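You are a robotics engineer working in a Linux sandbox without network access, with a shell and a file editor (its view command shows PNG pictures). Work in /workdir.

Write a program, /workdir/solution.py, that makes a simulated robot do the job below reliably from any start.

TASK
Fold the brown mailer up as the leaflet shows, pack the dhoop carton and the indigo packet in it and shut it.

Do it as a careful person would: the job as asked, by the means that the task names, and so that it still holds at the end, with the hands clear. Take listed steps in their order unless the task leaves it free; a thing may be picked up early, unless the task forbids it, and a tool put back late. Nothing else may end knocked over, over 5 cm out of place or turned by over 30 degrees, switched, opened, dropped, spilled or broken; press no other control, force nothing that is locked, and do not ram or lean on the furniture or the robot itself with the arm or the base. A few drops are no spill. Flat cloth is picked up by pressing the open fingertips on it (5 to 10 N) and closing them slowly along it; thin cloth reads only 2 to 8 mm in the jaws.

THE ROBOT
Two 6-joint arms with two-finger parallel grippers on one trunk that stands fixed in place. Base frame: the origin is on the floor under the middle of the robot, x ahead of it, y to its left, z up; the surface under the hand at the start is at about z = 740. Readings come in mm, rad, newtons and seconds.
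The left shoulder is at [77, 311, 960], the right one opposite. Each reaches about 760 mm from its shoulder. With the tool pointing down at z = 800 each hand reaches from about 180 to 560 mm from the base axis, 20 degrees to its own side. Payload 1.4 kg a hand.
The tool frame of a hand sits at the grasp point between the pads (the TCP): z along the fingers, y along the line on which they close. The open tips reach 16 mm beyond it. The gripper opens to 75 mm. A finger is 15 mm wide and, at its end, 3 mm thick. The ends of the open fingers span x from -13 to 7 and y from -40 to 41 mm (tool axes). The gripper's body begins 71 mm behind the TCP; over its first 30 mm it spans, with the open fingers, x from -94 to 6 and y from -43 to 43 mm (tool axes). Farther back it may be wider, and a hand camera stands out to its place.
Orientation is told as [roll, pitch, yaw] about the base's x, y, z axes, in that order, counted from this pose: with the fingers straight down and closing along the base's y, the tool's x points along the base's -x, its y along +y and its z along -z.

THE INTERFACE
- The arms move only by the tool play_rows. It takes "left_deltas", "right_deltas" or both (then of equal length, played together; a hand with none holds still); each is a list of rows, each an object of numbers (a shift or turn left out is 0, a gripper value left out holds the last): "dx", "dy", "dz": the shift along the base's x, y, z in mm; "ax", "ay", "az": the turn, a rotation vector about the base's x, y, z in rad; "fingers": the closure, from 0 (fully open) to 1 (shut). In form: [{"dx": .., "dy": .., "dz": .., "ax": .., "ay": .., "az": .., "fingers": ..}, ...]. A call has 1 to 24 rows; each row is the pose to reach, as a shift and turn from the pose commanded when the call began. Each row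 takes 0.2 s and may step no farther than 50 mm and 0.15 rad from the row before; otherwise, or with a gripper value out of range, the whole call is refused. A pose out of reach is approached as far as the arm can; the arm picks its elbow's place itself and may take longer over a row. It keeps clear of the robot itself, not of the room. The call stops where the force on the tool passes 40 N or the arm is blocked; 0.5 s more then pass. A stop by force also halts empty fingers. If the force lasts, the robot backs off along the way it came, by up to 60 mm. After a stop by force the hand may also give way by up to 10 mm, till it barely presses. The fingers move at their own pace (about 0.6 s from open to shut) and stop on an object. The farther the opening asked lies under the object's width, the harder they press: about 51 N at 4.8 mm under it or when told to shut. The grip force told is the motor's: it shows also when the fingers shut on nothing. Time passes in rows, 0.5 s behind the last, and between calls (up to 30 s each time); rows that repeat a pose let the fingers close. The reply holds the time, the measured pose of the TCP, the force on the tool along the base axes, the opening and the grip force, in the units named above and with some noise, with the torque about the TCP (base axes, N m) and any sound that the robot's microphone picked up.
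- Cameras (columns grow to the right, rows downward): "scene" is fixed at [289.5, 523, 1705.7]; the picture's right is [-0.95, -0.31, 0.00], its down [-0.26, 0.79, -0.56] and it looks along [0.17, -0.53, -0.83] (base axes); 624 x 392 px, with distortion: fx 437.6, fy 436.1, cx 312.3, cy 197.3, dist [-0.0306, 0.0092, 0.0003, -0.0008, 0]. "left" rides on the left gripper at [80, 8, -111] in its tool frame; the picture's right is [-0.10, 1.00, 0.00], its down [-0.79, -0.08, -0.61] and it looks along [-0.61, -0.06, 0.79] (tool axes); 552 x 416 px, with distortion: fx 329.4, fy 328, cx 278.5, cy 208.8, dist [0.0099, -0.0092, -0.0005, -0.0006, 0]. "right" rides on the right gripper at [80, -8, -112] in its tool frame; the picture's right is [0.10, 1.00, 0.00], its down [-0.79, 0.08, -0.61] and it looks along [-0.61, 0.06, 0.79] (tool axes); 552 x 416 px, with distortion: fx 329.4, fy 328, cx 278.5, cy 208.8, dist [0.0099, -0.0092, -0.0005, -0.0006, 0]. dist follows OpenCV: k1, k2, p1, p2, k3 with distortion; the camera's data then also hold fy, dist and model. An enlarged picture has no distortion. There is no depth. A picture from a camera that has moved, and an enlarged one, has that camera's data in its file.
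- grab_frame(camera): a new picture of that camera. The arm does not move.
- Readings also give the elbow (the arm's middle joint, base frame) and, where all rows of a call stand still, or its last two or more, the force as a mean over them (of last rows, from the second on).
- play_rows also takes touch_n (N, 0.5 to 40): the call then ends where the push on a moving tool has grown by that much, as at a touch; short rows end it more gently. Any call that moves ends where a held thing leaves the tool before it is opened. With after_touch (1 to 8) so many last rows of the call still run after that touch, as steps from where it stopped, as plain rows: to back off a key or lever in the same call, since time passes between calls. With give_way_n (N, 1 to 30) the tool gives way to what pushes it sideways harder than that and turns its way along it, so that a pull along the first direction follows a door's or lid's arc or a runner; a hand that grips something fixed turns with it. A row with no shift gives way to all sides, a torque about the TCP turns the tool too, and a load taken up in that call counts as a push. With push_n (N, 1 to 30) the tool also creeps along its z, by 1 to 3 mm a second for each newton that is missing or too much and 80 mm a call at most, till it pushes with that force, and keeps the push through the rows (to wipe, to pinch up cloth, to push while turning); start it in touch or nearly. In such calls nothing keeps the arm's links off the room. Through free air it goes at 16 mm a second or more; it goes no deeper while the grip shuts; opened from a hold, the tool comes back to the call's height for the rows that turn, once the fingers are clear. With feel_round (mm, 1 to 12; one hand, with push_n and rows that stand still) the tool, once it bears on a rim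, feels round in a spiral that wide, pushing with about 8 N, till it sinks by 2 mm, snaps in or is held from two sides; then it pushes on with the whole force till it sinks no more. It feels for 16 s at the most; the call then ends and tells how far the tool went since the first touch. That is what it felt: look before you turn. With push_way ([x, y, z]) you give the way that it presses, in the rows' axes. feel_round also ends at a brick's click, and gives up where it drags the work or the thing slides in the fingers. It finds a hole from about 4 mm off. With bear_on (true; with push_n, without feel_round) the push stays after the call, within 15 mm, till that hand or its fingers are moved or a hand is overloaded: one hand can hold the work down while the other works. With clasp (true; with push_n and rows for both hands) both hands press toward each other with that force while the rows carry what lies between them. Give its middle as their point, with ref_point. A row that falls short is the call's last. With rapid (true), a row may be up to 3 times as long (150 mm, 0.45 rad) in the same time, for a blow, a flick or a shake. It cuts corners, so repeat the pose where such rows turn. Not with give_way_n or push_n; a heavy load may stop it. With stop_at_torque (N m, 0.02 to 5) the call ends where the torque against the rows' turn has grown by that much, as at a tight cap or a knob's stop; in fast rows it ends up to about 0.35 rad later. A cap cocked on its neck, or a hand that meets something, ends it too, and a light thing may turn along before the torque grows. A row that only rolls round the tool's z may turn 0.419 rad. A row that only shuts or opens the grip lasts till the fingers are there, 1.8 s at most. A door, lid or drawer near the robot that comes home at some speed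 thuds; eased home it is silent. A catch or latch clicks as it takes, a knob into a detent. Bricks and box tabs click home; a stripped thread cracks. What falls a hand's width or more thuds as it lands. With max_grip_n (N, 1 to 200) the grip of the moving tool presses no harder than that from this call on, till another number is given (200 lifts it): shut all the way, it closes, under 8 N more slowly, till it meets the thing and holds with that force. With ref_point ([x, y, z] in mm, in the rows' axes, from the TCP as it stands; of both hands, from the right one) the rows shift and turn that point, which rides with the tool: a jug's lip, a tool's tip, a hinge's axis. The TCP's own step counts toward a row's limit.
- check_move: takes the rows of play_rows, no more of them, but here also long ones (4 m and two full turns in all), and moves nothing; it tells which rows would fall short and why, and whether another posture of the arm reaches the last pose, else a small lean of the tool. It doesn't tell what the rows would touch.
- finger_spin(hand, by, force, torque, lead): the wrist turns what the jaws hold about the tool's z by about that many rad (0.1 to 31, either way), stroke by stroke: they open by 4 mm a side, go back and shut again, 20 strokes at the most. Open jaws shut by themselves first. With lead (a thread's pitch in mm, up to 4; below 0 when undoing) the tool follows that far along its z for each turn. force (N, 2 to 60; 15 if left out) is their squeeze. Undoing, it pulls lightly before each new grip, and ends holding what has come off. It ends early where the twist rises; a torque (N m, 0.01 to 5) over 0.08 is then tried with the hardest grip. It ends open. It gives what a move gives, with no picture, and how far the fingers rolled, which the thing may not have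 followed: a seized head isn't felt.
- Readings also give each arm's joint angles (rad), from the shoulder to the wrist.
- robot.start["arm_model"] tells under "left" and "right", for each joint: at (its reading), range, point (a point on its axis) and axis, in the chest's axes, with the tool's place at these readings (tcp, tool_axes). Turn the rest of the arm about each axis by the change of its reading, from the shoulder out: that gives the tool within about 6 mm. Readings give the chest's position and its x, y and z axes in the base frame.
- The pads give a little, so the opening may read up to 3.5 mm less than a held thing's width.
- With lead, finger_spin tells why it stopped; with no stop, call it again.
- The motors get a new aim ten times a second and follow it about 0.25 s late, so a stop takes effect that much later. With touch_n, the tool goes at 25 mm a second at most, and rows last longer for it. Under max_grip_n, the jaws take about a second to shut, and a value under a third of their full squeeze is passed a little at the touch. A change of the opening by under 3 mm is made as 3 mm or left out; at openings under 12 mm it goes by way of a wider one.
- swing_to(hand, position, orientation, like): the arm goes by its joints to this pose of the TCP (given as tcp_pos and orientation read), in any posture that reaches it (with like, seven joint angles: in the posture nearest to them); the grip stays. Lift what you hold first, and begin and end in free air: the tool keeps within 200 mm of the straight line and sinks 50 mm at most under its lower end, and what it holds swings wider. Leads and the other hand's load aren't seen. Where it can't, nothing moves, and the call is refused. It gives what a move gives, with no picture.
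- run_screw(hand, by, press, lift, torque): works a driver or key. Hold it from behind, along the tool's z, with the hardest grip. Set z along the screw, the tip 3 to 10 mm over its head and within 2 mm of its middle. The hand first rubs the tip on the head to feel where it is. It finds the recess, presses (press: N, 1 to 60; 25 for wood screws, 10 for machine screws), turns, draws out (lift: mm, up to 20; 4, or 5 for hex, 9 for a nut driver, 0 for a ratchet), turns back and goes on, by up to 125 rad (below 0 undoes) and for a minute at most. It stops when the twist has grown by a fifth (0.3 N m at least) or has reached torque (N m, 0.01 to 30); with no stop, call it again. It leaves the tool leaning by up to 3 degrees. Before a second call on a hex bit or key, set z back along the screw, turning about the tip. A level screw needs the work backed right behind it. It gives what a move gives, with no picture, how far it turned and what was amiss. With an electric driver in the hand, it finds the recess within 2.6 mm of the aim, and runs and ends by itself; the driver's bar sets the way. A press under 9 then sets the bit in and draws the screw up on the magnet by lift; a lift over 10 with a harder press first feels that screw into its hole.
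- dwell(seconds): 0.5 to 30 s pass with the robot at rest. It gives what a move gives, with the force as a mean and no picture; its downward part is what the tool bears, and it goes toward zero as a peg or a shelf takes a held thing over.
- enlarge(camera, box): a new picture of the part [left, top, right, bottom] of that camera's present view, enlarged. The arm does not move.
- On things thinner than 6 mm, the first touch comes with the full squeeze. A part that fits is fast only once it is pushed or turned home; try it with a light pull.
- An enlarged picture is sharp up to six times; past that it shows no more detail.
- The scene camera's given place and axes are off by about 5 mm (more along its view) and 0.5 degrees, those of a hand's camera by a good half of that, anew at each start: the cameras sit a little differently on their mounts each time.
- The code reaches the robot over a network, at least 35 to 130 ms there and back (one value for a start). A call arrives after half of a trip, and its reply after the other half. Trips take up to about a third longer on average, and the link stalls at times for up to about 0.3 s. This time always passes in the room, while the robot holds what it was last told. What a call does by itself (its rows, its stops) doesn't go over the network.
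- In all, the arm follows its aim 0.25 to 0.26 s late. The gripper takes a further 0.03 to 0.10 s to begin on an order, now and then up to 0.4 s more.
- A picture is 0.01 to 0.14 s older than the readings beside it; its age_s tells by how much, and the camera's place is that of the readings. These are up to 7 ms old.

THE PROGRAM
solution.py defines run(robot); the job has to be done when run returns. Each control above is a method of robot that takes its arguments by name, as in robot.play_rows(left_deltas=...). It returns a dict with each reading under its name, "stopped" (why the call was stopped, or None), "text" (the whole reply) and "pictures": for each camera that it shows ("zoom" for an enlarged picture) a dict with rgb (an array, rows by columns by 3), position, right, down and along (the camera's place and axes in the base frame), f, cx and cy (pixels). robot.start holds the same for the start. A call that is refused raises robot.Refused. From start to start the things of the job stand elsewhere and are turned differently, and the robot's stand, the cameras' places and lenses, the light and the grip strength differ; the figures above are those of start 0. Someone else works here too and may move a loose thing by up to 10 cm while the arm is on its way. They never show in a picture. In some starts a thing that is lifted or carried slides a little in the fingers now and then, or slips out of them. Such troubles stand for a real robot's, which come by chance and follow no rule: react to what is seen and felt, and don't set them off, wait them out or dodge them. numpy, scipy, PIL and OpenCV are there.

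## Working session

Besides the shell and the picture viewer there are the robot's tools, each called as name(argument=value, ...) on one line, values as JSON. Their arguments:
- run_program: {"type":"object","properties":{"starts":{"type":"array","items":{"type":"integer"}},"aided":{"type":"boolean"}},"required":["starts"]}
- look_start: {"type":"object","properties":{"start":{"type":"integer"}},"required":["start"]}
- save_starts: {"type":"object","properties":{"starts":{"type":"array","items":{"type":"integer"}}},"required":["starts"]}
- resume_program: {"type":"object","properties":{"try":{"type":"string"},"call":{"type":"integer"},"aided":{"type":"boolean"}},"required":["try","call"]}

Start 0 reads:
clock: 0.0
left_tcp_pos: [268.8, 459.8, 950.8]
left_orientation: [0.016, 0.007, 0.005]
left_ft_force: [0.6, 0.5, -0.4]
left_wrist_torque: [0.0, -0.01, 0.0]
left_width: 75.0
left_grip_force: 0.1
left_joint angles: [-0.557, 0.108, 0.0, 1.831, 1.201, 1.587, -0.55]
left_elbow: [101.0, 325.1, 1222.0]
right_tcp_pos: [319.9, -537.6, 952.1]
right_orientation: [-0.017, -0.002, -0.003]
right_ft_force: [0.3, 0.1, 0.7]
right_wrist_torque: [0.03, 0.01, 0.01]
right_width: 75.0
right_grip_force: 0.0
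right_joint angles: [-0.658, 0.435, 0.0, 1.405, 1.292, 1.583, -0.656]
right_elbow: [164.0, -380.1, 1199.2]
chest position: [-0.0, -0.0, 960.2]
chest axes: [[1.0, -0.0004, 0.0], [0.0004, 1.0, 0.0], [0.0, 0.0, 1.0]]
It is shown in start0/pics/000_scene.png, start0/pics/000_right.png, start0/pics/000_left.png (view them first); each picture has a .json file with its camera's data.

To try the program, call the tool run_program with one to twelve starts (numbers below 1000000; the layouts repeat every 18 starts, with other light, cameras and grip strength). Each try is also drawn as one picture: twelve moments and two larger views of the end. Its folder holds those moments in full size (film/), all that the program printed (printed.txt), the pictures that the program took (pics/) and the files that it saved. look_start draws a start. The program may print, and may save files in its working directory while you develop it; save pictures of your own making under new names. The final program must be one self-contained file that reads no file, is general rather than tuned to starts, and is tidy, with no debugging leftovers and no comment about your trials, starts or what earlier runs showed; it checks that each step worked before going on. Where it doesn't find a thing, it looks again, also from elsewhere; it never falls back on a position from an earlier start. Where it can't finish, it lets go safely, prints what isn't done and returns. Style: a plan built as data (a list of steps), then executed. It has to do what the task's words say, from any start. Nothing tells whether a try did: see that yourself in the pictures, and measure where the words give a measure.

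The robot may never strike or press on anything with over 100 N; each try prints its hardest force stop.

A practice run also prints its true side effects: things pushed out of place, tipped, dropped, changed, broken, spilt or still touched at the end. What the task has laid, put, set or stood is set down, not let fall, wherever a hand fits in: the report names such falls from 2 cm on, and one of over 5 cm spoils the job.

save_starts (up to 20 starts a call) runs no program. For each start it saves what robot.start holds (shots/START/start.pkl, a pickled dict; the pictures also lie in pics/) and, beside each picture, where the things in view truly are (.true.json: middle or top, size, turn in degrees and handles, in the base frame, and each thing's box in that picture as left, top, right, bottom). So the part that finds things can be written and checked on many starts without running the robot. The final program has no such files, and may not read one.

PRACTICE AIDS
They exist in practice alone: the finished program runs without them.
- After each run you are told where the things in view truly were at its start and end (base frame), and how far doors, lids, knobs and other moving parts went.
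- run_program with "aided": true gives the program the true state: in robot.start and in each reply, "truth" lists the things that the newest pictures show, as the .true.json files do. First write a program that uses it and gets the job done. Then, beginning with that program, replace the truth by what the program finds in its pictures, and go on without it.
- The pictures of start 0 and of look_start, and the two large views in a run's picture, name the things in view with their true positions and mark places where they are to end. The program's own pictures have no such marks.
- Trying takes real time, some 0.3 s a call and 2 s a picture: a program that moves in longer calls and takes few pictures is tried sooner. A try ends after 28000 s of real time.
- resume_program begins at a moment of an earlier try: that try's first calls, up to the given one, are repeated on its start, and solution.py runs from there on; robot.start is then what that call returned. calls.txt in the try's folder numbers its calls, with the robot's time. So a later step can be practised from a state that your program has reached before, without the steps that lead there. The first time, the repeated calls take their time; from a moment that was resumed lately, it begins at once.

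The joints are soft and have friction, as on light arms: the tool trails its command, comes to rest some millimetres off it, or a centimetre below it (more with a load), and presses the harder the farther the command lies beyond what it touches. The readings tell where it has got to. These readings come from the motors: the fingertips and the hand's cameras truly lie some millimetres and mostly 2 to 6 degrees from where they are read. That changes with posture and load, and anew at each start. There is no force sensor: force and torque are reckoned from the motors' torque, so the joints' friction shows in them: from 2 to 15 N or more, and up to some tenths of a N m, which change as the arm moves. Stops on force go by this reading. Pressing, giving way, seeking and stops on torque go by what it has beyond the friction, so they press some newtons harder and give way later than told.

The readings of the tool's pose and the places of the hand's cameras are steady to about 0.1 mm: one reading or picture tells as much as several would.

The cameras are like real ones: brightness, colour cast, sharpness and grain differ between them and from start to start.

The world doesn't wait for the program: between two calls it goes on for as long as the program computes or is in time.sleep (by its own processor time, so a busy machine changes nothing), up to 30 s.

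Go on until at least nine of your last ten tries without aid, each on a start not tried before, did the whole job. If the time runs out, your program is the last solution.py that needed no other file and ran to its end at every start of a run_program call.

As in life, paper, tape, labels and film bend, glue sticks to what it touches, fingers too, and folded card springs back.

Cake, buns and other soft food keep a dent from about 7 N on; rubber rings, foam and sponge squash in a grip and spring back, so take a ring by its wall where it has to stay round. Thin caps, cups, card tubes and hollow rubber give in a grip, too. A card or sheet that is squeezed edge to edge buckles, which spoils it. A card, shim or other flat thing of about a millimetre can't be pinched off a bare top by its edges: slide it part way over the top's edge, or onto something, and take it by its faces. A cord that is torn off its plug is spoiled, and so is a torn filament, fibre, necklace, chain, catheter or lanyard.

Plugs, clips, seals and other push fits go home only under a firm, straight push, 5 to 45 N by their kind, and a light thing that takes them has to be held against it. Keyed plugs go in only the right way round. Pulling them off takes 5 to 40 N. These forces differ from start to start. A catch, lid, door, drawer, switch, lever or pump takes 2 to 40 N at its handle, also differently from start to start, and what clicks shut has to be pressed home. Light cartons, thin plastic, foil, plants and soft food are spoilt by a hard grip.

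```bash
cd /workdir; ls -laR . | head -50; for f in start0/pics/*.json; do echo $f; cat $f; echo; done; nproc; free -g
```

```text
.:
total 16
drwxr-xr-x  4 agent agent 4096 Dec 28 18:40 .
drwxr-xr-x 22 root  root  4096 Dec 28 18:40 ..
drwxr-xr-x  2 agent agent 4096 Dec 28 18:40 pics
drwxr-xr-x  3 agent agent 4096 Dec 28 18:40 start0

./pics:
total 8
drwxr-xr-x 2 agent agent 4096 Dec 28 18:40 .
drwxr-xr-x 4 agent agent 4096 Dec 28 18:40 ..

./start0:
total 12
drwxr-xr-x 3 agent agent 4096 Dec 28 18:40 .
drwxr-xr-x 4 agent agent 4096 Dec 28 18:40 ..
drwxr-xr-x 2 agent agent 4096 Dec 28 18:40 pics

./start0/pics:
total 940
drwxr-xr-x 2 agent agent   4096 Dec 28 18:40 .
drwxr-xr-x 3 agent agent   4096 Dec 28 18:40 ..
-rw-r--r-- 1 agent agent    277 Jan  1  1970 000_left.json
-rw-r--r-- 1 agent agent 255355 Jan  1  1970 000_left.png
-rw-r--r-- 1 agent agent    278 Jan  1  1970 000_right.json
-rw-r--r-- 1 agent agent 323253 Jan  1  1970 000_right.png
-rw-r--r-- 1 agent agent    276 Jan  1  1970 000_scene.json
-rw-r--r-- 1 agent agent 357631 Jan  1  1970 000_scene.png
start0/pics/000_left.json
{"position": [189.0, 467.1, 1061.8], "right": [0.0929, 0.9955, 0.0149], "down": [0.7907, -0.0828, 0.6065], "along": [0.6051, -0.0446, -0.7949], "f": 329.4, "cx": 278.5, "cy": 208.8, "fy": 328.0, "dist": [0.0099, -0.0092, -0.0005, -0.0006, 0], "model": "radial", "age_s": 0.036}
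start0/pics/000_right.json
{"position": [239.6, -543.5, 1062.7], "right": [-0.0941, 0.9955, -0.0166], "down": [0.7861, 0.0845, 0.6123], "along": [0.6109, 0.0446, -0.7905], "f": 329.4, "cx": 278.5, "cy": 208.8, "fy": 328.0, "dist": [0.0099, -0.0092, -0.0005, -0.0006, 0], "model": "radial", "age_s": 0.019}
start0/pics/000_scene.json
{"position": [289.5, 523.0, 1705.7], "right": [-0.9504, -0.3109, 0.0], "down": [-0.2582, 0.7894, -0.5569], "along": [0.1731, -0.5293, -0.8306], "f": 437.6, "cx": 312.3, "cy": 197.3, "fy": 436.1, "dist": [-0.0306, 0.0092, 0.0003, -0.0008, 0], "model": "radial", "age_s": 0.055}
2
               total        used        free      shared  buff/cache   available
Mem:               3           0           3           0           0           3
Swap:              0           0           0
```

View /workdir/start0/pics/000_scene.png

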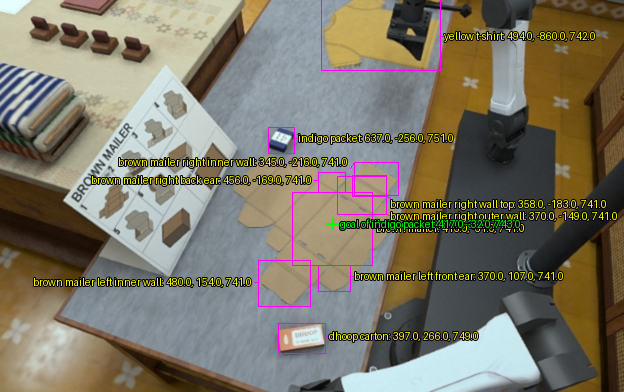

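View /workdir/start0/pics/000_left.png

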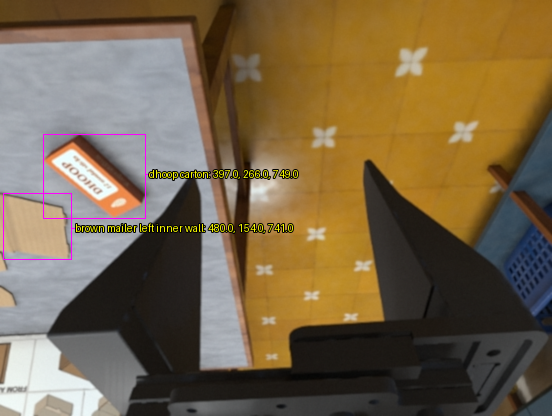

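View /workdir/start0/pics/000_right.png

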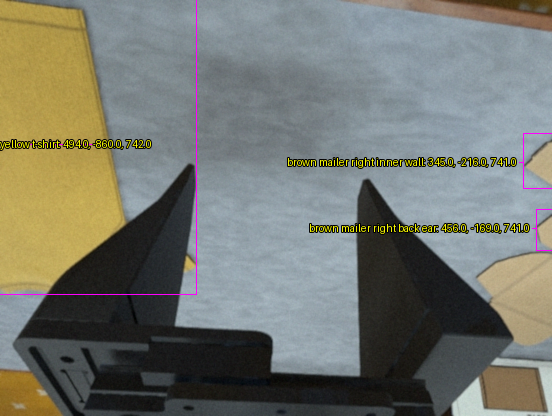

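save_starts(starts=[0,1,2,3,4,5,6,7,8,9,10,11,12,13,14,15,16,17])

```text
shots/0: start.pkl, pics/000_scene.true.json, pics/000_right.true.json, pics/000_left.true.json
shots/1: start.pkl, pics/000_scene.true.json, pics/000_right.true.json, pics/000_left.true.json
shots/2: start.pkl, pics/000_scene.true.json, pics/000_right.true.json, pics/000_left.true.json
shots/3: start.pkl, pics/000_scene.true.json, pics/000_right.true.json, pics/000_left.true.json
shots/4: start.pkl, pics/000_scene.true.json, pics/000_right.true.json, pics/000_left.true.json
shots/5: start.pkl, pics/000_scene.true.json, pics/000_right.true.json, pics/000_left.true.json
shots/6: start.pkl, pics/000_scene.true.json, pics/000_right.true.json, pics/000_left.true.json
shots/7: start.pkl, pics/000_scene.true.json, pics/000_right.true.json, pics/000_left.true.json
shots/8: start.pkl, pics/000_scene.true.json, pics/000_right.true.json, pics/000_left.true.json
shots/9: start.pkl, pics/000_scene.true.json, pics/000_right.true.json, pics/000_left.true.json
shots/10: start.pkl, pics/000_scene.true.json, pics/000_right.true.json, pics/000_left.true.json
shots/11: start.pkl, pics/000_scene.true.json, pics/000_right.true.json, pics/000_left.true.json
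shots/12: start.pkl, pics/000_scene.true.json, pics/000_right.true.json, pics/000_left.true.json
shots/13: start.pkl, pics/000_scene.true.json, pics/000_right.true.json, pics/000_left.true.json
shots/14: start.pkl, pics/000_scene.true.json, pics/000_right.true.json, pics/000_left.true.json
shots/15: start.pkl, pics/000_scene.true.json, pics/000_right.true.json, pics/000_left.true.json
shots/16: start.pkl, pics/000_scene.true.json, pics/000_right.true.json, pics/000_left.true.json
shots/17: start.pkl, pics/000_scene.true.json, pics/000_right.true.json, pics/000_left.true.json
```

```bash
cd /workdir; ls -R shots/0; cat shots/0/pics/000_scene.true.json; echo; python3 -c "
import pickle
s=pickle.load(open('shots/0/start.pkl','rb'))
for k,v in s.items():
    if k=='pictures':
        for c,p in v.items(): print(c,{kk:(vv.shape if kk=='rgb' else vv) for kk,vv in p.items()})
    else: print(k,repr(v))
"; python3 -V; pip list 2>/dev/null
```

```text
shots/0:
pics
start.pkl

shots/0/pics:
000_left.json
000_left.png
000_left.true.json
000_right.json
000_right.png
000_right.true.json
000_scene.json
000_scene.png
000_scene.true.json
{"time_s": 0.0, "things": [{"name": "brown mailer", "centre": [413.0, -31.0, 741.0], "size": [186.0, 113.0, 3.0], "yaw": -110.0, "tilt": 0, "foot_top_z": [740.0, 743.0], "box": [292, 192, 372, 265]}, {"name": "dhoop carton", "centre": [397.0, 266.0, 749.0], "size": [95.0, 45.0, 18.0], "yaw": -153.0, "tilt": 0, "foot_top_z": [740.0, 758.0], "box": [278, 323, 325, 353]}, {"name": "brown mailer inside", "top": [417.0, -32.0, 743.0], "size": [142.0, 86.0], "yaw": -110.0}, {"name": "indigo packet", "centre": [637.0, -256.0, 751.0], "size": [70.0, 50.0, 22.0], "yaw": -96.0, "tilt": 0, "foot_top_z": [740.0, 762.0], "box": [268, 127, 294, 153]}, {"name": "brown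 mailer right inner wall", "centre": [345.0, -216.0, 741.0], "handles": [[337.0, -239.0, 741.0]], "moves": "turns", "axis": [-0.94, 0.34, 0.0], "pivot": [356.0, -186.0, 741.0], "now": 0.0, "shut_open": [90.0, 0.0], "box": [354, 162, 398, 195]}, {"name": "brown mailer right wall top", "centre": [358.0, -183.0, 741.0], "moves": "turns", "axis": [-0.94, 0.34, 0.0], "pivot": [359.0, -180.0, 741.0], "now": 0.0, "shut_open": [90.0, 0.0], "box": [352, 175, 386, 196]}, {"name": "yellow t-shirt", "centre": [494.0, -860.0, 742.0], "corners": [[289.0, -1011.0, 742.0], [596.0, -1091.0, 743.0], [596.0, -630.0, 743.0], [290.0, -710.0, 743.0]], "top_z": 748.0, "own_corners": [[289.0, -1011.0, 742.0], [290.0, -710.0, 743.0], [596.0, -630.0, 743.0], [596.0, -1091.0, 743.0]], "lies_open": 1.0, "neck": [674.0, -860.0, 742.0], "box": [321, -3, 440, 70]}, {"name": "brown mailer left front ear", "centre": [370.0, 107.0, 741.0], "handles": [[380.0, 124.0, 741.0]], "moves": "turns", "axis": [0.94, -0.34, 0.0], "pivot": [359.0, 84.0, 741.0], "now": -0.0, "shut_open": [90.0, 0.0], "box": [318, 265, 350, 291]}, {"name": "brown mailer left inner wall", "centre": [480.0, 154.0, 741.0], "handles": [[489.0, 177.0, 741.0]], "moves": "turns", "axis": [0.94, -0.34, 0.0], "pivot": [469.0, 124.0, 741.0], "now": 0.0, "shut_open": [90.0, 0.0], "box": [258, 260, 310, 306]}, {"name": "brown mailer right outer wall", "centre": [370.0, -149.0, 741.0], "moves": "turns", "axis": [-0.94, 0.34, 0.0], "pivot": [381.0, -119.0, 741.0], "now": -0.0, "shut_open": [90.0, 0.0], "box": [337, 176, 386, 214]}, {"name": "brown mailer right back ear", "centre": [456.0, -169.0, 741.0], "handles": [[446.0, -186.0, 741.0]], "moves": "turns", "axis": [-0.94, 0.34, 0.0], "pivot": [466.0, -146.0, 741.0], "now": 0.0, "shut_open": [90.0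, 0.0], "box": [318, 172, 345, 192]}]}
stopped None
text 'clock: 0.0\nleft_tcp_pos: [268.8, 459.8, 950.8]\nleft_orientation: [0.016, 0.007, 0.005]\nleft_ft_force: [0.6, 0.5, -0.4]\nleft_wrist_torque: [0.0, -0.01, 0.0]\nleft_width: 75.0\nleft_grip_force: 0.1\nleft_joint angles: [-0.557, 0.108, 0.0, 1.831, 1.201, 1.587, -0.55]\nleft_elbow: [101.0, 325.1, 1222.0]\nright_tcp_pos: [319.9, -537.6, 952.1]\nright_orientation: [-0.017, -0.002, -0.003]\nright_ft_force: [0.3, 0.1, 0.7]\nright_wrist_torque: [0.03, 0.01, 0.01]\nright_width: 75.0\nright_grip_force: 0.0\nright_joint angles: [-0.658, 0.435, 0.0, 1.405, 1.292, 1.583, -0.656]\nright_elbow: [164.0, -380.1, 1199.2]\nchest position: [-0.0, -0.0, 960.2]\nchest axes: [[1.0, -0.0004, 0.0], [0.0004, 1.0, 0.0], [0.0, 0.0, 1.0]]'
clock 0.0
left_tcp_pos [268.8, 459.8, 950.8]
left_orientation [0.016, 0.007, 0.005]
left_ft_force [0.6, 0.5, -0.4]
left_wrist_torque [0.0, -0.01, 0.0]
left_width 75.0
left_grip_force 0.1
left_joint angles [-0.557, 0.108, 0.0, 1.831, 1.201, 1.587, -0.55]
left_elbow [101.0, 325.1, 1222.0]
right_tcp_pos [319.9, -537.6, 952.1]
right_orientation [-0.017, -0.002, -0.003]
right_ft_force [0.3, 0.1, 0.7]
right_wrist_torque [0.03, 0.01, 0.01]
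right_width 75.0
right_grip_force 0.0
right_joint angles [-0.658, 0.435, 0.0, 1.405, 1.292, 1.583, -0.656]
right_elbow [164.0, -380.1, 1199.2]
chest position [-0.0, -0.0, 960.2]
chest axes [[1.0, -0.0004, 0.0], [0.0004, 1.0, 0.0], [0.0, 0.0, 1.0]]
scene {'position': array([ 289.5,  523. , 1705.7]), 'right': array([-0.9504, -0.3109,  0.    ]), 'down': array([-0.2582,  0.7894, -0.5569]), 'along': array([ 0.1731, -0.5293, -0.8306]), 'f': 437.6, 'cx': 312.3, 'cy': 197.3, 'fy': 436.1, 'dist': array([-0.0306,  0.0092,  0.0003, -0.0008,  0.    ]), 'model': 'radial', 'age_s': 0.055, 'rgb': (392, 624, 3)}
right {'position': array([ 239.6, -543.5, 1062.7]), 'right': array([-0.0941,  0.9955, -0.0166]), 'down': array([0.7861, 0.0845, 0.6123]), 'along': array([ 0.6109,  0.0446, -0.7905]), 'f': 329.4, 'cx': 278.5, 'cy': 208.8, 'fy': 328.0, 'dist': array([ 0.0099, -0.0092, -0.0005, -0.0006,  0.    ]), 'model': 'radial', 'age_s': 0.019, 'rgb': (416, 552, 3)}
left {'position': array([ 189. ,  467.1, 1061.8]), 'right': array([0.0929, 0.9955, 0.0149]), 'down': array([ 0.7907, -0.0828,  0.6065]), 'along': array([ 0.6051, -0.0446, -0.7949]), 'f': 329.4, 'cx': 278.5, 'cy': 208.8, 'fy': 328.0, 'dist': array([ 0.0099, -0.0092, -0.0005, -0.0006,  0.    ]), 'model': 'radial', 'age_s': 0.036, 'rgb': (416, 552, 3)}
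arm_model {'left': {'at': [-0.55624, 0.10751, 0.0, 1.83015, 1.20114, 1.58703, -0.55048], 'range': [[-2.58309, 3.01942], [-1.53589, 2.05949], [0.0, 0.0], [0.03491, 3.05433], [-1.53589, 1.53589], [0.03491, 3.10669], [-2.05949, 2.05949]], 'point': [[60.0, 300.0, -40.9], [77.0, 310.5, 0.0], [77.0, 310.5, 0.0], [101.1, 325.5, 262.5], [313.6, 457.6, 230.6], [347.3, 478.6, 156.7], [313.5, 458.3, 121.3]], 'axis': [[0.0, 0.0, -1.0], [-0.528, 0.8492, 0.0], [0.0, 0.0, 0.0], [-0.528, 0.8492, 0.0], [-0.528, 0.8492, 0.0], [0.8492, 0.528, 0.0028], [0.0062, -0.0153, 0.9999]], 'slides': [False, False, False, False, False, False, False], 'tcp': [268.7, 460.0, -9.4], 'tool_axes': [[-1.0, -0.0059, 0.0061], [-0.0058, 0.9999, 0.0154], [-0.0062, 0.0153, -0.9999]]}, 'right': {'at': [-0.65799, 0.43441, 0.0, 1.40482, 1.29119, 1.58336, -0.65555], 'range': [[-2.58309, 3.01942], [-1.53589, 2.05949], [0.0, 0.0], [0.03491, 3.05433], [-1.53589, 1.53589], [0.03491, 3.10669], [-2.05949, 2.05949]], 'point': [[60.0, -300.0, -40.9], [75.8, -312.2, 0.0], [75.8, -312.2, 0.0], [163.7, -380.2, 239.5], [363.2, -534.4, 232.4], [395.1, -559.0, 158.8], [363.9, -535.5, 123.1]], 'axis': [[0.0, 0.0, 1.0], [0.6116, 0.7912, 0.0], [0.0, 0.0, 0.0], [0.6116, 0.7912, 0.0], [0.6116, 0.7912, 0.0], [-0.7912, 0.6115, -0.0112], [0.0011, -0.0168, -0.9999]], 'slides': [False, False, False, False, False, False, False], 'tcp': [320.1, -537.6, -8.0], 'tool_axes': [[-1.0, 0.0025, -0.0012], [0.0025, 0.9999, -0.0168], [0.0011, -0.0168, -0.9999]]}}
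Python 3.13.15
```

```bash
cd /workdir; python3 -c "
import json
for s in range(18):
    t=json.load(open(f'shots/{s}/pics/000_scene.true.json'))['things']
    print('---',s)
    for x in t:
        if 'mailer' in x['name'] and x['name'] not in ('brown mailer','brown mailer inside'): continue
        print('  ',x['name'],x.get('centre',x.get('top')),x.get('size'),x.get('yaw'))
"
python3 -c "
from PIL import Image
ims=[Image.open(f'shots/{s}/pics/000_scene.png') for s in range(18)]
for k in range(2):
    W=Image.new('RGB',(624*3,392*3))
    for i in range(9):
        W.paste(ims[k*9+i],((i%3)*624,(i//3)*392))
    W.save(f'/tmp/m{k}.png')
"; python3 -c "
import numpy,scipy,cv2,PIL
print(numpy.__version__,scipy.__version__,cv2.__version__,PIL.__version__)
try:
    import matplotlib; print('mpl')
except Exception as e: print(e)
try:
    import mujoco; print('mj')
except Exception as e: print(e)
"
```

```text
--- 0
   brown mailer [413.0, -31.0, 741.0] [186.0, 113.0, 3.0] -110.0
   dhoop carton [397.0, 266.0, 749.0] [95.0, 45.0, 18.0] -153.0
   brown mailer inside [417.0, -32.0, 743.0] [142.0, 86.0] -110.0
   indigo packet [637.0, -256.0, 751.0] [70.0, 50.0, 22.0] -96.0
   yellow t-shirt [494.0, -860.0, 742.0] None None
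--- 1
   brown mailer [332.0, 98.0, 741.0] [186.0, 113.0, 3.0] -103.0
   dhoop carton [603.0, 239.0, 749.0] [95.0, 45.0, 18.0] 90.0
   brown mailer inside [336.0, 97.0, 743.0] [142.0, 86.0] -103.0
   indigo packet [561.0, -287.0, 751.0] [70.0, 50.0, 22.0] -27.0
   yellow t-shirt [444.0, -760.0, 742.0] None None
--- 2
   brown mailer [345.0, 46.0, 741.0] [186.0, 113.0, 3.0] -83.0
   dhoop carton [416.0, 356.0, 749.0] [95.0, 45.0, 18.0] -131.0
   brown mailer inside [349.0, 46.0, 743.0] [142.0, 86.0] -83.0
   indigo packet [522.0, -187.0, 751.0] [70.0, 50.0, 22.0] -137.0
--- 3
   brown mailer [452.0, 93.0, 741.0] [186.0, 113.0, 3.0] -66.0
   dhoop carton [499.0, 363.0, 749.0] [95.0, 45.0, 18.0] -39.0
   brown mailer inside [455.0, 94.0, 743.0] [142.0, 86.0] -66.0
   indigo packet [536.0, -344.0, 751.0] [70.0, 50.0, 22.0] -102.0
--- 4
   brown mailer [353.0, 71.0, 741.0] [186.0, 113.0, 3.0] -109.0
   dhoop carton [475.0, 373.0, 749.0] [95.0, 45.0, 18.0] -53.0
   brown mailer inside [357.0, 70.0, 743.0] [142.0, 86.0] -109.0
   indigo packet [353.0, -294.0, 751.0] [70.0, 50.0, 22.0] -130.0
--- 5
   brown mailer [393.0, 37.0, 741.0] [186.0, 113.0, 3.0] -84.0
   dhoop carton [391.0, 367.0, 749.0] [95.0, 45.0, 18.0] 173.0
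   brown mailer inside [397.0, 37.0, 743.0] [142.0, 86.0] -84.0
   indigo packet [427.0, -303.0, 751.0] [70.0, 50.0, 22.0] -109.0
--- 6
   brown mailer [378.0, -69.0, 741.0] [186.0, 113.0, 3.0] -117.0
   dhoop carton [303.0, 172.0, 749.0] [95.0, 45.0, 18.0] 167.0
   brown mailer inside [381.0, -71.0, 743.0] [142.0, 86.0] -117.0
   indigo packet [615.0, -457.0, 751.0] [70.0, 50.0, 22.0] -168.0
--- 7
   brown mailer [373.0, -28.0, 741.0] [186.0, 113.0, 3.0] -92.0
   dhoop carton [501.0, 294.0, 749.0] [95.0, 45.0, 18.0] 176.0
   brown mailer inside [377.0, -28.0, 743.0] [142.0, 86.0] -92.0
   indigo packet [449.0, -332.0, 751.0] [70.0, 50.0, 22.0] 78.0
--- 8
   brown mailer [393.0, 162.0, 741.0] [186.0, 113.0, 3.0] -66.0
   dhoop carton [454.0, 437.0, 749.0] [95.0, 45.0, 18.0] -128.0
   brown mailer inside [396.0, 163.0, 743.0] [142.0, 86.0] -66.0
   indigo packet [619.0, -247.0, 751.0] [70.0, 50.0, 22.0] -129.0
   yellow t-shirt [494.0, -710.0, 742.0] None None
--- 9
   brown mailer [350.0, 30.0, 741.0] [186.0, 113.0, 3.0] -109.0
   dhoop carton [233.0, 365.0, 749.0] [95.0, 45.0, 18.0] 153.0
   brown mailer inside [354.0, 29.0, 743.0] [142.0, 86.0] -109.0
   indigo packet [222.0, -254.0, 751.0] [70.0, 50.0, 22.0] 40.0
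--- 10
   brown mailer [333.0, -95.0, 741.0] [186.0, 113.0, 3.0] -120.0
   dhoop carton [526.0, 168.0, 749.0] [95.0, 45.0, 18.0] -130.0
   brown mailer inside [337.0, -97.0, 743.0] [142.0, 86.0] -120.0
   indigo packet [453.0, -432.0, 751.0] [70.0, 50.0, 22.0] 76.0
   yellow t-shirt [444.0, -910.0, 742.0] None None
--- 11
   brown mailer [275.0, -99.0, 741.0] [186.0, 113.0, 3.0] -75.0
   dhoop carton [391.0, 204.0, 749.0] [95.0, 45.0, 18.0] -109.0
   brown mailer inside [278.0, -98.0, 743.0] [142.0, 86.0] -75.0
   indigo packet [533.0, -332.0, 751.0] [70.0, 50.0, 22.0] 0.0
--- 12
   brown mailer [395.0, 157.0, 741.0] [186.0, 113.0, 3.0] -59.0
   dhoop carton [453.0, 440.0, 749.0] [95.0, 45.0, 18.0] -148.0
   brown mailer inside [398.0, 159.0, 743.0] [142.0, 86.0] -59.0
   indigo packet [617.0, -163.0, 751.0] [70.0, 50.0, 22.0] -72.0
   yellow t-shirt [444.0, -760.0, 742.0] None None
--- 13
   brown mailer [398.0, 63.0, 741.0] [186.0, 113.0, 3.0] -79.0
   dhoop carton [610.0, 297.0, 749.0] [95.0, 45.0, 18.0] -57.0
   brown mailer inside [402.0, 63.0, 743.0] [142.0, 86.0] -79.0
   indigo packet [539.0, -246.0, 751.0] [70.0, 50.0, 22.0] -125.0
--- 14
   brown mailer [315.0, 0.0, 741.0] [186.0, 113.0, 3.0] -69.0
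   dhoop carton [534.0, 259.0, 749.0] [95.0, 45.0, 18.0] -6.0
   brown mailer inside [319.0, 1.0, 743.0] [142.0, 86.0] -69.0
   indigo packet [491.0, -297.0, 751.0] [70.0, 50.0, 22.0] -77.0
   yellow t-shirt [444.0, -810.0, 742.0] None None
--- 15
   brown mailer [327.0, 25.0, 741.0] [186.0, 113.0, 3.0] -65.0
   dhoop carton [307.0, 367.0, 749.0] [95.0, 45.0, 18.0] 95.0
   brown mailer inside [331.0, 27.0, 743.0] [142.0, 86.0] -65.0
   indigo packet [535.0, -221.0, 751.0] [70.0, 50.0, 22.0] -108.0
   yellow t-shirt [445.0, -760.0, 742.0] None None
--- 16
   brown mailer [361.0, -9.0, 741.0] [186.0, 113.0, 3.0] -59.0
   dhoop carton [348.0, 294.0, 749.0] [95.0, 45.0, 18.0] -9.0
   brown mailer inside [364.0, -7.0, 743.0] [142.0, 86.0] -59.0
   indigo packet [407.0, -253.0, 751.0] [70.0, 50.0, 22.0] -74.0
--- 17
   brown mailer [380.0, 66.0, 741.0] [186.0, 113.0, 3.0] -121.0
   dhoop carton [471.0, 373.0, 749.0] [95.0, 45.0, 18.0] -153.0
   brown mailer inside [384.0, 64.0, 743.0] [142.0, 86.0] -121.0
   indigo packet [461.0, -221.0, 751.0] [70.0, 50.0, 22.0] 45.0
   yellow t-shirt [494.0, -760.0, 742.0] None None
2.3.5 1.16.1 4.12.0 12.3.0
No module named 'matplotlib'
mj
```

View /tmp/m0.png

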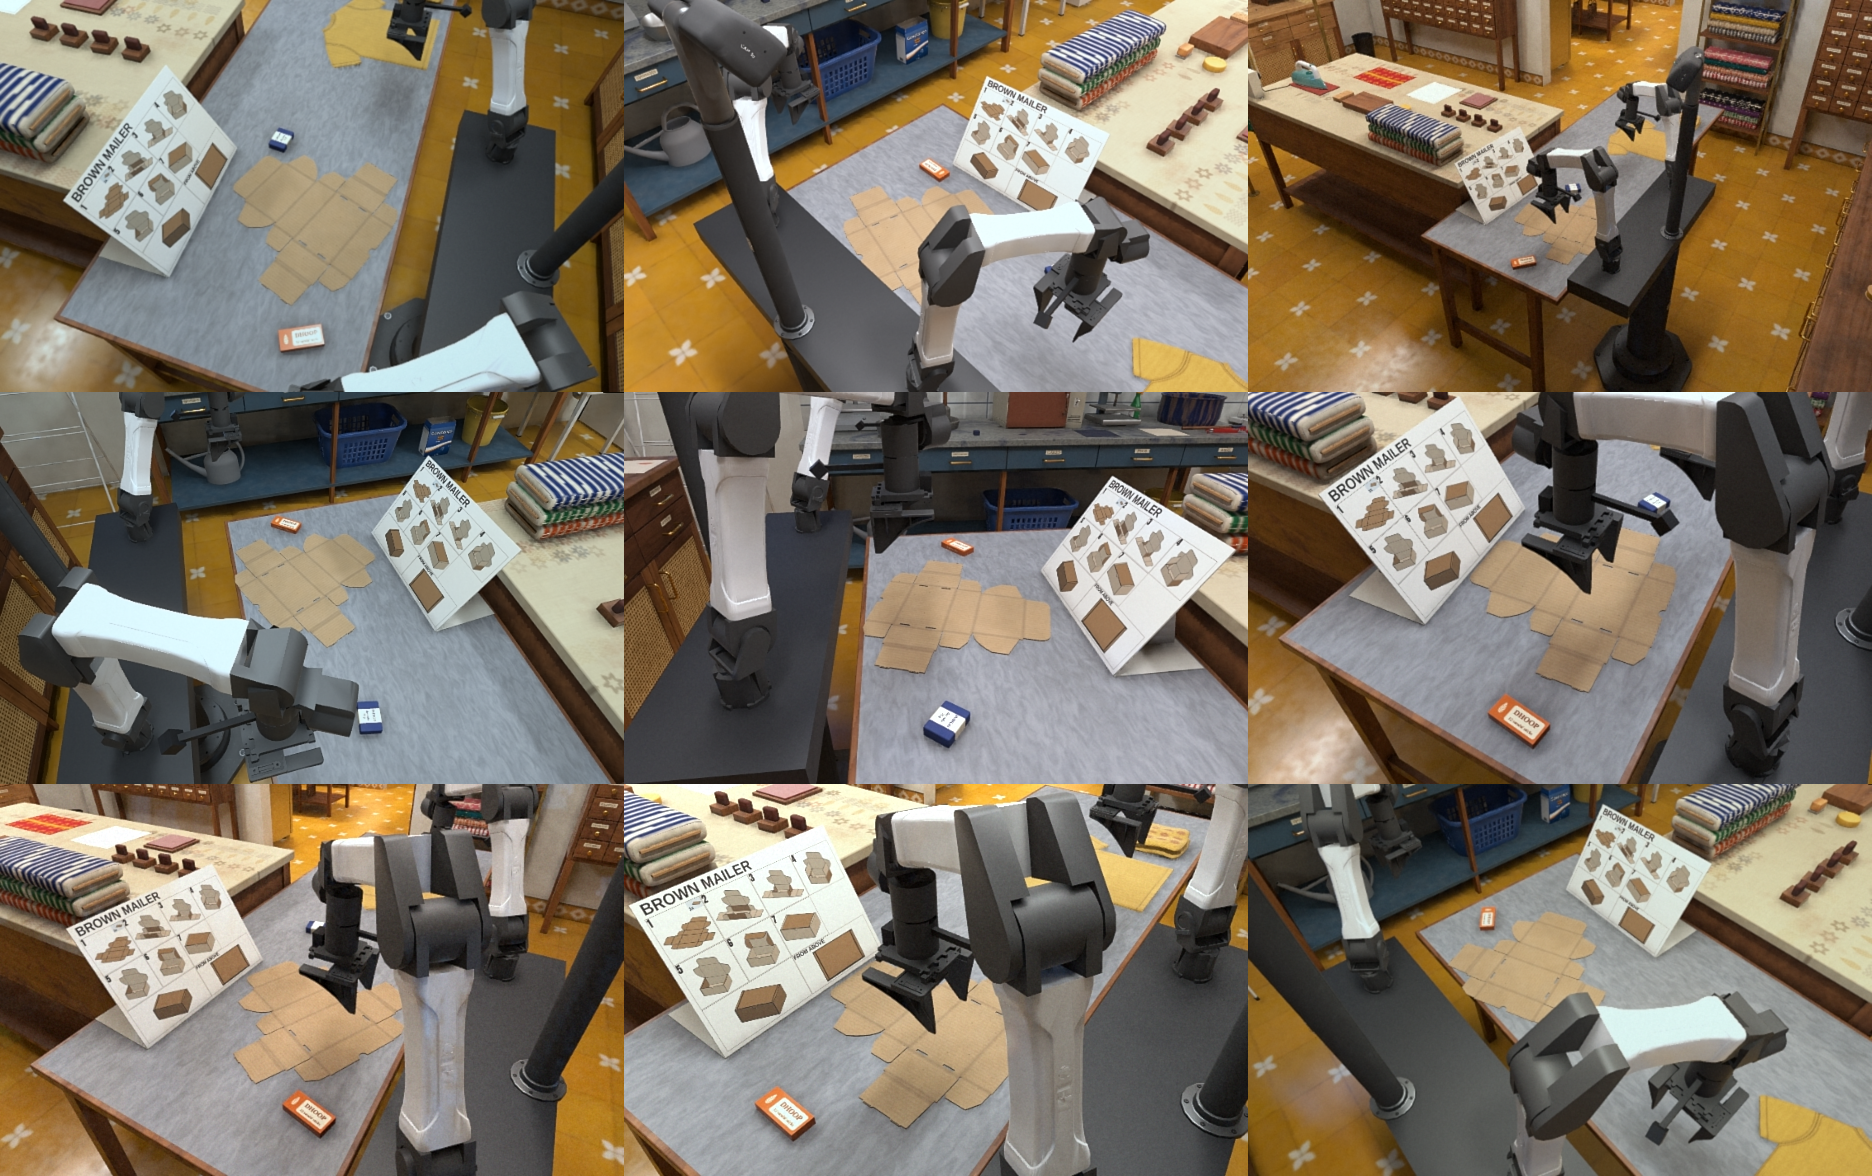

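View /tmp/m1.png

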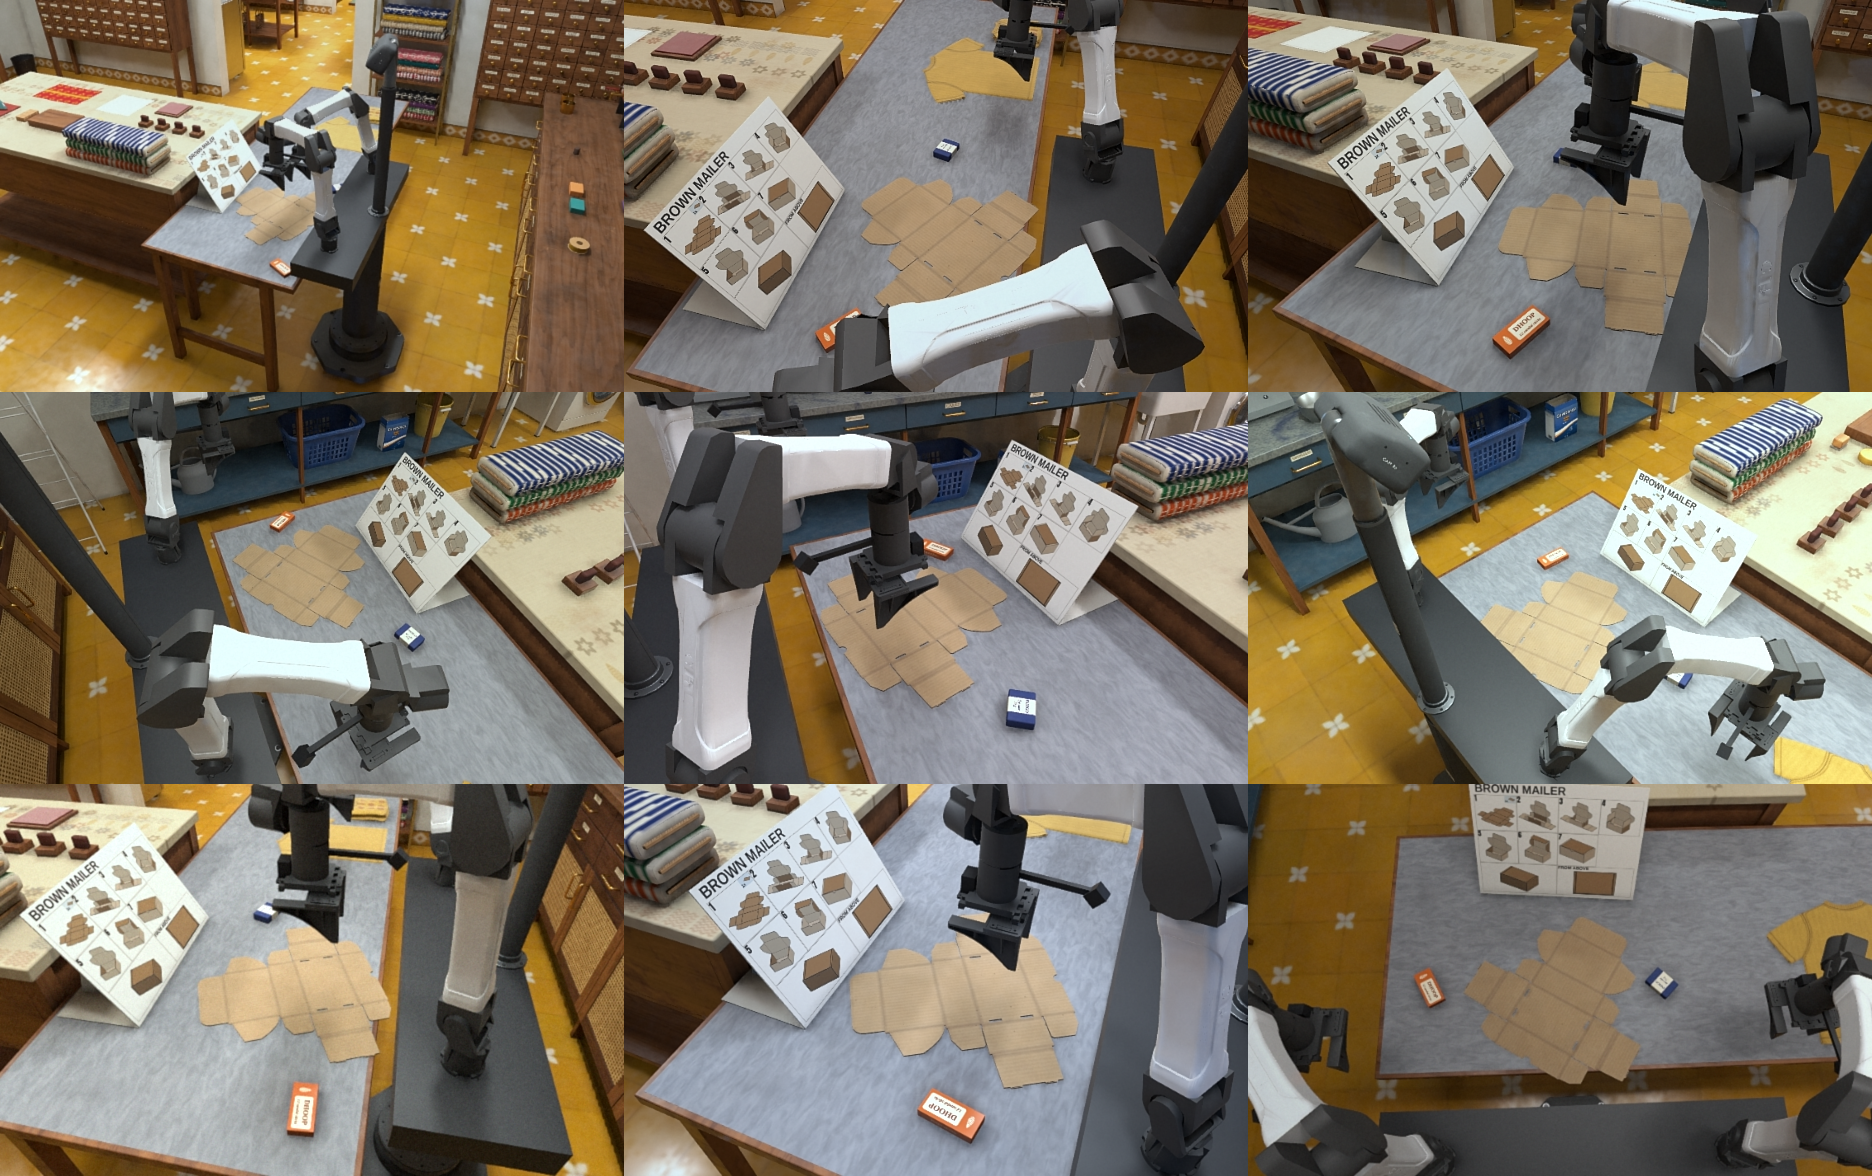

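```bash
cd /workdir; cat > solution.py <<'E'
import numpy as np
from PIL import Image
def run(robot):
    def z(name, box):
        r = robot.enlarge(camera="scene", box=box)
        p = r["pictures"]["zoom"]
        print(name, {k:(v.shape if k=='rgb' else v) for k,v in p.items()})
        Image.fromarray(p["rgb"]).save(name+".png")
        return r
    r=z("leaf",[215,0,405,120])
    print(r['text'])
    z("l1",[220,10,310,62]); z("l2",[305,10,395,62]); z("l3",[220,45,310,115]); z("l4",[300,45,390,115])
    z("blank",[200,120,410,310])
    print(robot.start.get('truth'))
    print([m for m in dir(robot) if not m.startswith('_')])
E
```

```text
(no output)
```

run_program(starts=[17], aided=true)

```text
start 17: the program ran to its end; ended at 1 s after 6 calls; force stops 0; side effects: none; picture: runs/002_start17/film.png
truly, at the start (base frame, mm): brown mailer middle [380.0, 66.0, 741.0], turned -121.0 degrees; dhoop carton middle [471.0, 373.0, 749.0], turned -153.0 degrees; brown mailer inside top [384.0, 64.0, 743.0], turned -121.0 degrees; indigo packet middle [461.0, -221.0, 751.0], turned 45.0 degrees; brown mailer right inner wall middle [277.0, -102.0, 741.0], turned to 0.0 degrees (shut 90.0, open 0.0); brown mailer left front ear middle [365.0, 210.0, 741.0], turned to -0.0 degrees (shut 90.0, open 0.0); brown mailer right wall top middle [296.0, -72.0, 741.0], turned to 0.0 degrees (shut 90.0, open 0.0); brown mailer right lid wing middle [476.0, -116.0, 741.0], turned to 0.0 degrees (shut 90.0, open 0.0); brown mailer right back ear middle [395.0, -78.0, 741.0], turned to 0.0 degrees (shut 90.0, open 0.0); yellow t-shirt middle [494.0, -760.0, 742.0], its own corners (two of the hem, then the upper outer ends) [[289.0, -911.0,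 742.0], [290.0, -610.0, 743.0], [596.0, -530.0, 743.0], [596.0, -991.0, 743.0]], the middle of its top edge [675.0, -760.0, 742.0], 100% lying open; brown mailer right outer wall middle [315.0, -41.0, 741.0], turned to -0.0 degrees (shut 90.0, open 0.0); brown mailer left inner wall middle [483.0, 234.0, 741.0], turned to 0.0 degrees (shut 90.0, open 0.0)
truly, at the end (base frame, mm): brown mailer middle [380.0, 66.0, 741.0], turned -121.0 degrees; dhoop carton middle [471.0, 373.0, 749.0], turned -153.0 degrees; brown mailer inside top [384.0, 64.0, 743.0], turned -121.0 degrees; indigo packet middle [461.0, -221.0, 751.0], turned 45.0 degrees; brown mailer right inner wall middle [277.0, -102.0, 741.0], turned to 0.0 degrees (shut 90.0, open 0.0); brown mailer left front ear middle [365.0, 210.0, 741.0], turned to -0.0 degrees (shut 90.0, open 0.0); brown mailer right wall top middle [296.0, -72.0, 741.0], turned to 0.0 degrees (shut 90.0, open 0.0); brown mailer right lid wing middle [476.0, -116.0, 741.0], turned to 0.0 degrees (shut 90.0, open 0.0); brown mailer right back ear middle [395.0, -78.0, 741.0], turned to 0.0 degrees (shut 90.0, open 0.0); yellow t-shirt middle [494.0, -760.0, 742.0], its own corners (two of the hem, then the upper outer ends) [[289.0, -911.0, 742.0], [290.0, -610.0, 743.0], [596.0, -530.0, 743.0], [596.0, -991.0, 743.0]], the middle of its top edge [675.0, -760.0, 742.0], 100% lying open; brown mailer right outer wall middle [315.0, -41.0, 741.0], turned to -0.0 degrees (shut 90.0, open 0.0); brown mailer left inner wall middle [483.0, 234.0, 741.0], turned to 0.0 degrees (shut 90.0, open 0.0)
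truly, parts that move: brown mailer right inner wall turns from 90 (shut) to 0 (open) degrees: 0 at the start, 0 to 0 on the way, 0 at the end; brown mailer left front ear turns from 90 (shut) to 0 (open) degrees: -0 at the start, -0 to -0 on the way, -0 at the end; brown mailer right wall top turns from 90 (shut) to 0 (open) degrees: 0 at the start, 0 to 0 on the way, 0 at the end; brown mailer right lid wing turns from 90 (shut) to 0 (open) degrees: 0 at the start, 0 to 0 on the way, 0 at the end; brown mailer right back ear turns from 90 (shut) to 0 (open) degrees: 0 at the start, 0 to 0 on the way, 0 at the end; brown mailer right outer wall turns from 90 (shut) to 0 (open) degrees: -0 at the start, -0 to -0 on the way, -0 at the end; brown mailer left inner wall turns from 90 (shut) to 0 (open) degrees: 0 at the start, 0 to 0 on the way, 0 at the end
, 'f': 896.4, 'cx': 326.7, 'cy': 157.9, 'age_s': 0.067, 'rgb': (388, 624, 3)}
[{'name': 'brown mailer', 'centre': [380.0, 66.0, 741.0], 'size': [186.0, 113.0, 3.0], 'yaw': -121.0, 'tilt': 0, 'foot_top_z': [740.0, 743.0]}, {'name': 'dhoop carton', 'centre': [471.0, 373.0, 749.0], 'size': [95.0, 45.0, 18.0], 'yaw': -153.0, 'tilt': 0, 'foot_top_z': [740.0, 758.0]}, {'name': 'brown mailer inside', 'top': [384.0, 64.0, 743.0], 'size': [142.0, 86.0], 'yaw': -121.0}, {'name': 'indigo packet', 'centre': [461.0, -221.0, 751.0], 'size': [70.0, 50.0, 22.0], 'yaw': 45.0, 'tilt': 0, 'foot_top_z': [740.0, 762.0]}, {'name': 'brown mailer right inner wall', 'centre': [277.0, -102.0, 741.0], 'handles': [[265.0, -123.0, 741.0]], 'moves': 'turns', 'axis': [-0.85, 0.52, 0.0], 'pivot': [294.0, -75.0, 741.0], 'now': 0.0, 'shut_open': [90.0, 0.0]}, {'name': 'brown mailer left front ear', 'centre': [365.0, 210.0, 741.0], 'handles': [[379.0, 224.0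, 741.0]], 'moves': 'turns', 'axis': [0.85, -0.52, 0.0], 'pivot': [351.0, 190.0, 741.0], 'now': -0.0, 'shut_open': [90.0, 0.0]}, {'name': 'brown mailer right wall top', 'centre': [296.0, -72.0, 741.0], 'moves': 'turns', 'axis': [-0.85, 0.52, 0.0], 'pivot': [298.0, -69.0, 741.0], 'now': 0.0, 'shut_open': [90.0, 0.0]}, {'name': 'brown mailer right lid wing', 'centre': [476.0, -116.0, 741.0], 'handles': [[473.0, -143.0, 741.0]], 'moves': 'turns', 'axis': [-0.85, 0.52, 0.0], 'pivot': [487.0, -95.0, 741.0], 'now': 0.0, 'shut_open': [90.0, 0.0]}, {'name': 'brown mailer right back ear', 'centre': [395.0, -78.0, 741.0], 'handles': [[382.0, -92.0, 741.0]], 'moves': 'turns', 'axis': [-0.85, 0.52, 0.0], 'pivot': [410.0, -57.0, 741.0], 'now': 0.0, 'shut_open': [90.0, 0.0]}, {'name': 'yellow t-shirt', 'centre': [494.0, -760.0, 742.0], 'corners': [[289.0, -911.0, 742.0], [596.0, -991.0, 743.0], [596.0, -530.0, 743.0], [290.0, -610.0, 743.0]], 'top_z': 748.0, 'own_corners': [[289.0, -911.0, 742.0], [290.0, -610.0, 743.0], [596.0, -530.0, 743.0], [596.0, -991.0, 743.0]], 'lies_open': 1.0, 'neck': [675.0, -760.0, 742.0]}, {'name': 'brown mailer right outer wall', 'centre': [315.0, -41.0, 741.0], 'moves': 'turns', 'axis': [-0.85, 0.52, 0.0], 'pivot': [332.0, -14.0, 741.0], 'now': -0.0, 'shut_open': [90.0, 0.0]}, {'name': 'brown mailer left inner wall', 'centre': [483.0, 234.0, 741.0], 'handles': [[496.0, 255.0, 741.0]], 'moves': 'turns', 'axis': [0.85, -0.52, 0.0], 'pivot': [466.0, 207.0, 741.0], 'now': 0.0, 'shut_open': [90.0, 0.0]}]
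['Refused', 'start']
```

```bash
cd /workdir; ls -R runs/002_start17; cat runs/002_start17/calls.txt; head -c 2500 runs/002_start17/printed.txt; python3 -c "
from PIL import Image
d='runs/002_start17/'
ims=[Image.open(d+f'l{i}.png') for i in (1,2,3,4)]
W=Image.new('RGB',(1248,784))
for i,m in enumerate(ims): W.paste(m,((i%2)*624,(i//2)*392))
W=W.resize((1872,1176),Image.LANCZOS)
W.save('/tmp/a.png')"
```

```text
runs/002_start17:
blank.png
calls.txt
film
film.png
l1.png
l2.png
l3.png
l4.png
leaf.png
pics
printed.txt
solution.py

runs/002_start17/film:
00_0s.png
01_0s.png
02_0s.png
03_0s.png
04_0s.png
05_0s.png
06_1s.png
07_1s.png
08_1s.png
09_1s.png
10_1s.png
11_1s.png

runs/002_start17/pics:
000_left.json
000_left.png
000_right.json
000_right.png
000_scene.json
000_scene.png
001_zoom.json
001_zoom.png
002_zoom.json
002_zoom.png
003_zoom.json
003_zoom.png
004_zoom.json
004_zoom.png
005_zoom.json
005_zoom.png
006_zoom.json
006_zoom.png
1 0.1 s enlarge
2 0.2 s enlarge
3 0.4 s enlarge
4 0.6 s enlarge
5 0.8 s enlarge
6 1.0 s enlarge
leaf {'position': array([ 134.6,   52.8, 1814.7]), 'right': array([-0.0298, -0.9996,  0.    ]), 'down': array([-0.9542,  0.0284, -0.298 ]), 'along': array([ 0.2978, -0.0089, -0.9546]), 'f': 1407.2, 'cx': 318.9, 'cy': 635.8, 'age_s': 0.101, 'rgb': (388, 624, 3)}
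3.19 times; it has an f, cx and cy of its own
l1 {'position': array([ 134.6,   52.8, 1814.7]), 'right': array([-0.0298, -0.9996,  0.    ]), 'down': array([-0.9542,  0.0284, -0.298 ]), 'along': array([ 0.2978, -0.0089, -0.9546]), 'f': 3041.2, 'cx': 639.3, 'cy': 1314.7, 'age_s': 0.08, 'rgb': (388, 624, 3)}
l2 {'position': array([ 134.6,   52.8, 1814.7]), 'right': array([-0.0298, -0.9996,  0.    ]), 'down': array([-0.9542,  0.0284, -0.298 ]), 'along': array([ 0.2978, -0.0089, -0.9546]), 'f': 3038.4, 'cx': 50.1, 'cy': 1314.0, 'age_s': 0.089, 'rgb': (388, 624, 3)}
l3 {'position': array([ 134.6,   52.8, 1814.7]), 'right': array([-0.0298, -0.9996,  0.    ]), 'down': array([-0.9542,  0.0284, -0.298 ]), 'along': array([ 0.2978, -0.0089, -0.9546]), 'f': 2420.5, 'cx': 572.1, 'cy': 841.7, 'age_s': 0.068, 'rgb': (388, 624, 3)}
l4 {'position': array([ 134.6,   52.8, 1814.7]), 'right': array([-0.0298, -0.9996,  0.    ]), 'down': array([-0.9542,  0.0284, -0.298 ]), 'along': array([ 0.2978, -0.0089, -0.9546]), 'f': 2417.7, 'cx': 131.5, 'cy': 841.2, 'age_s': 0.068, 'rgb': (388, 624, 3)}
blank {'position': array([ 134.6,   52.8, 1814.7]), 'right': array([-0.0298, -0.9996,  0.    ]), 'down': array([-0.9542,  0.0284, -0.298 ]), 'along': array([ 0.2978, -0.0089, -0.9546]), 'f': 896.4, 'cx': 326.7, 'cy': 157.9, 'age_s': 0.067, 'rgb': (388, 624, 3)}
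[{'name': 'brown mailer', 'centre': [380.0, 66.0, 741.0], 'size': [186.0, 113.0, 3.0], 'yaw': -121.0, 'tilt': 0, 'foot_top_z': [740.0, 743.0]}, {'name': 'dhoop carton', 'centre': [471.0, 373.0, 749.0], 'size': [95.0, 45.0, 18.0], 'yaw': -153.0, 'tilt': 0, 'foot_top_z': [740.0, 758.0]}, {'name': 'brown mailer inside', 'top': [384.0, 64.0, 743.0], 'size': [142.0, 86.0], 'yaw': -121.0}, {'name': 'indigo packet', 'centre': [461.0, -221.0, 751.0], 'size': [70.0, 50.0, 22.0], 'yaw': 45.0, 'tilt': 0, 'foot_top_z': [740.0, 762.0]}, {'name': 'brown mailer right inner wall', 'centre': [277.0, -102.0, 741.0], 'handles': [[265.0, -123.0, 741.0]], 'moves': 'turns', 'axis': [-0.85, 0.52, 0.0], 'pivot': [294.0, -75.0, 741.0], 'now': 0.0, 'shut_open': [90.0, 0.0]}, {'name': 'brown mailer left front ear', 'centre': [365.0, 210.0, 741.0], 'handles': [[379.0, 224.0, 741.0]], 'moves': 'turns', 'ax
```

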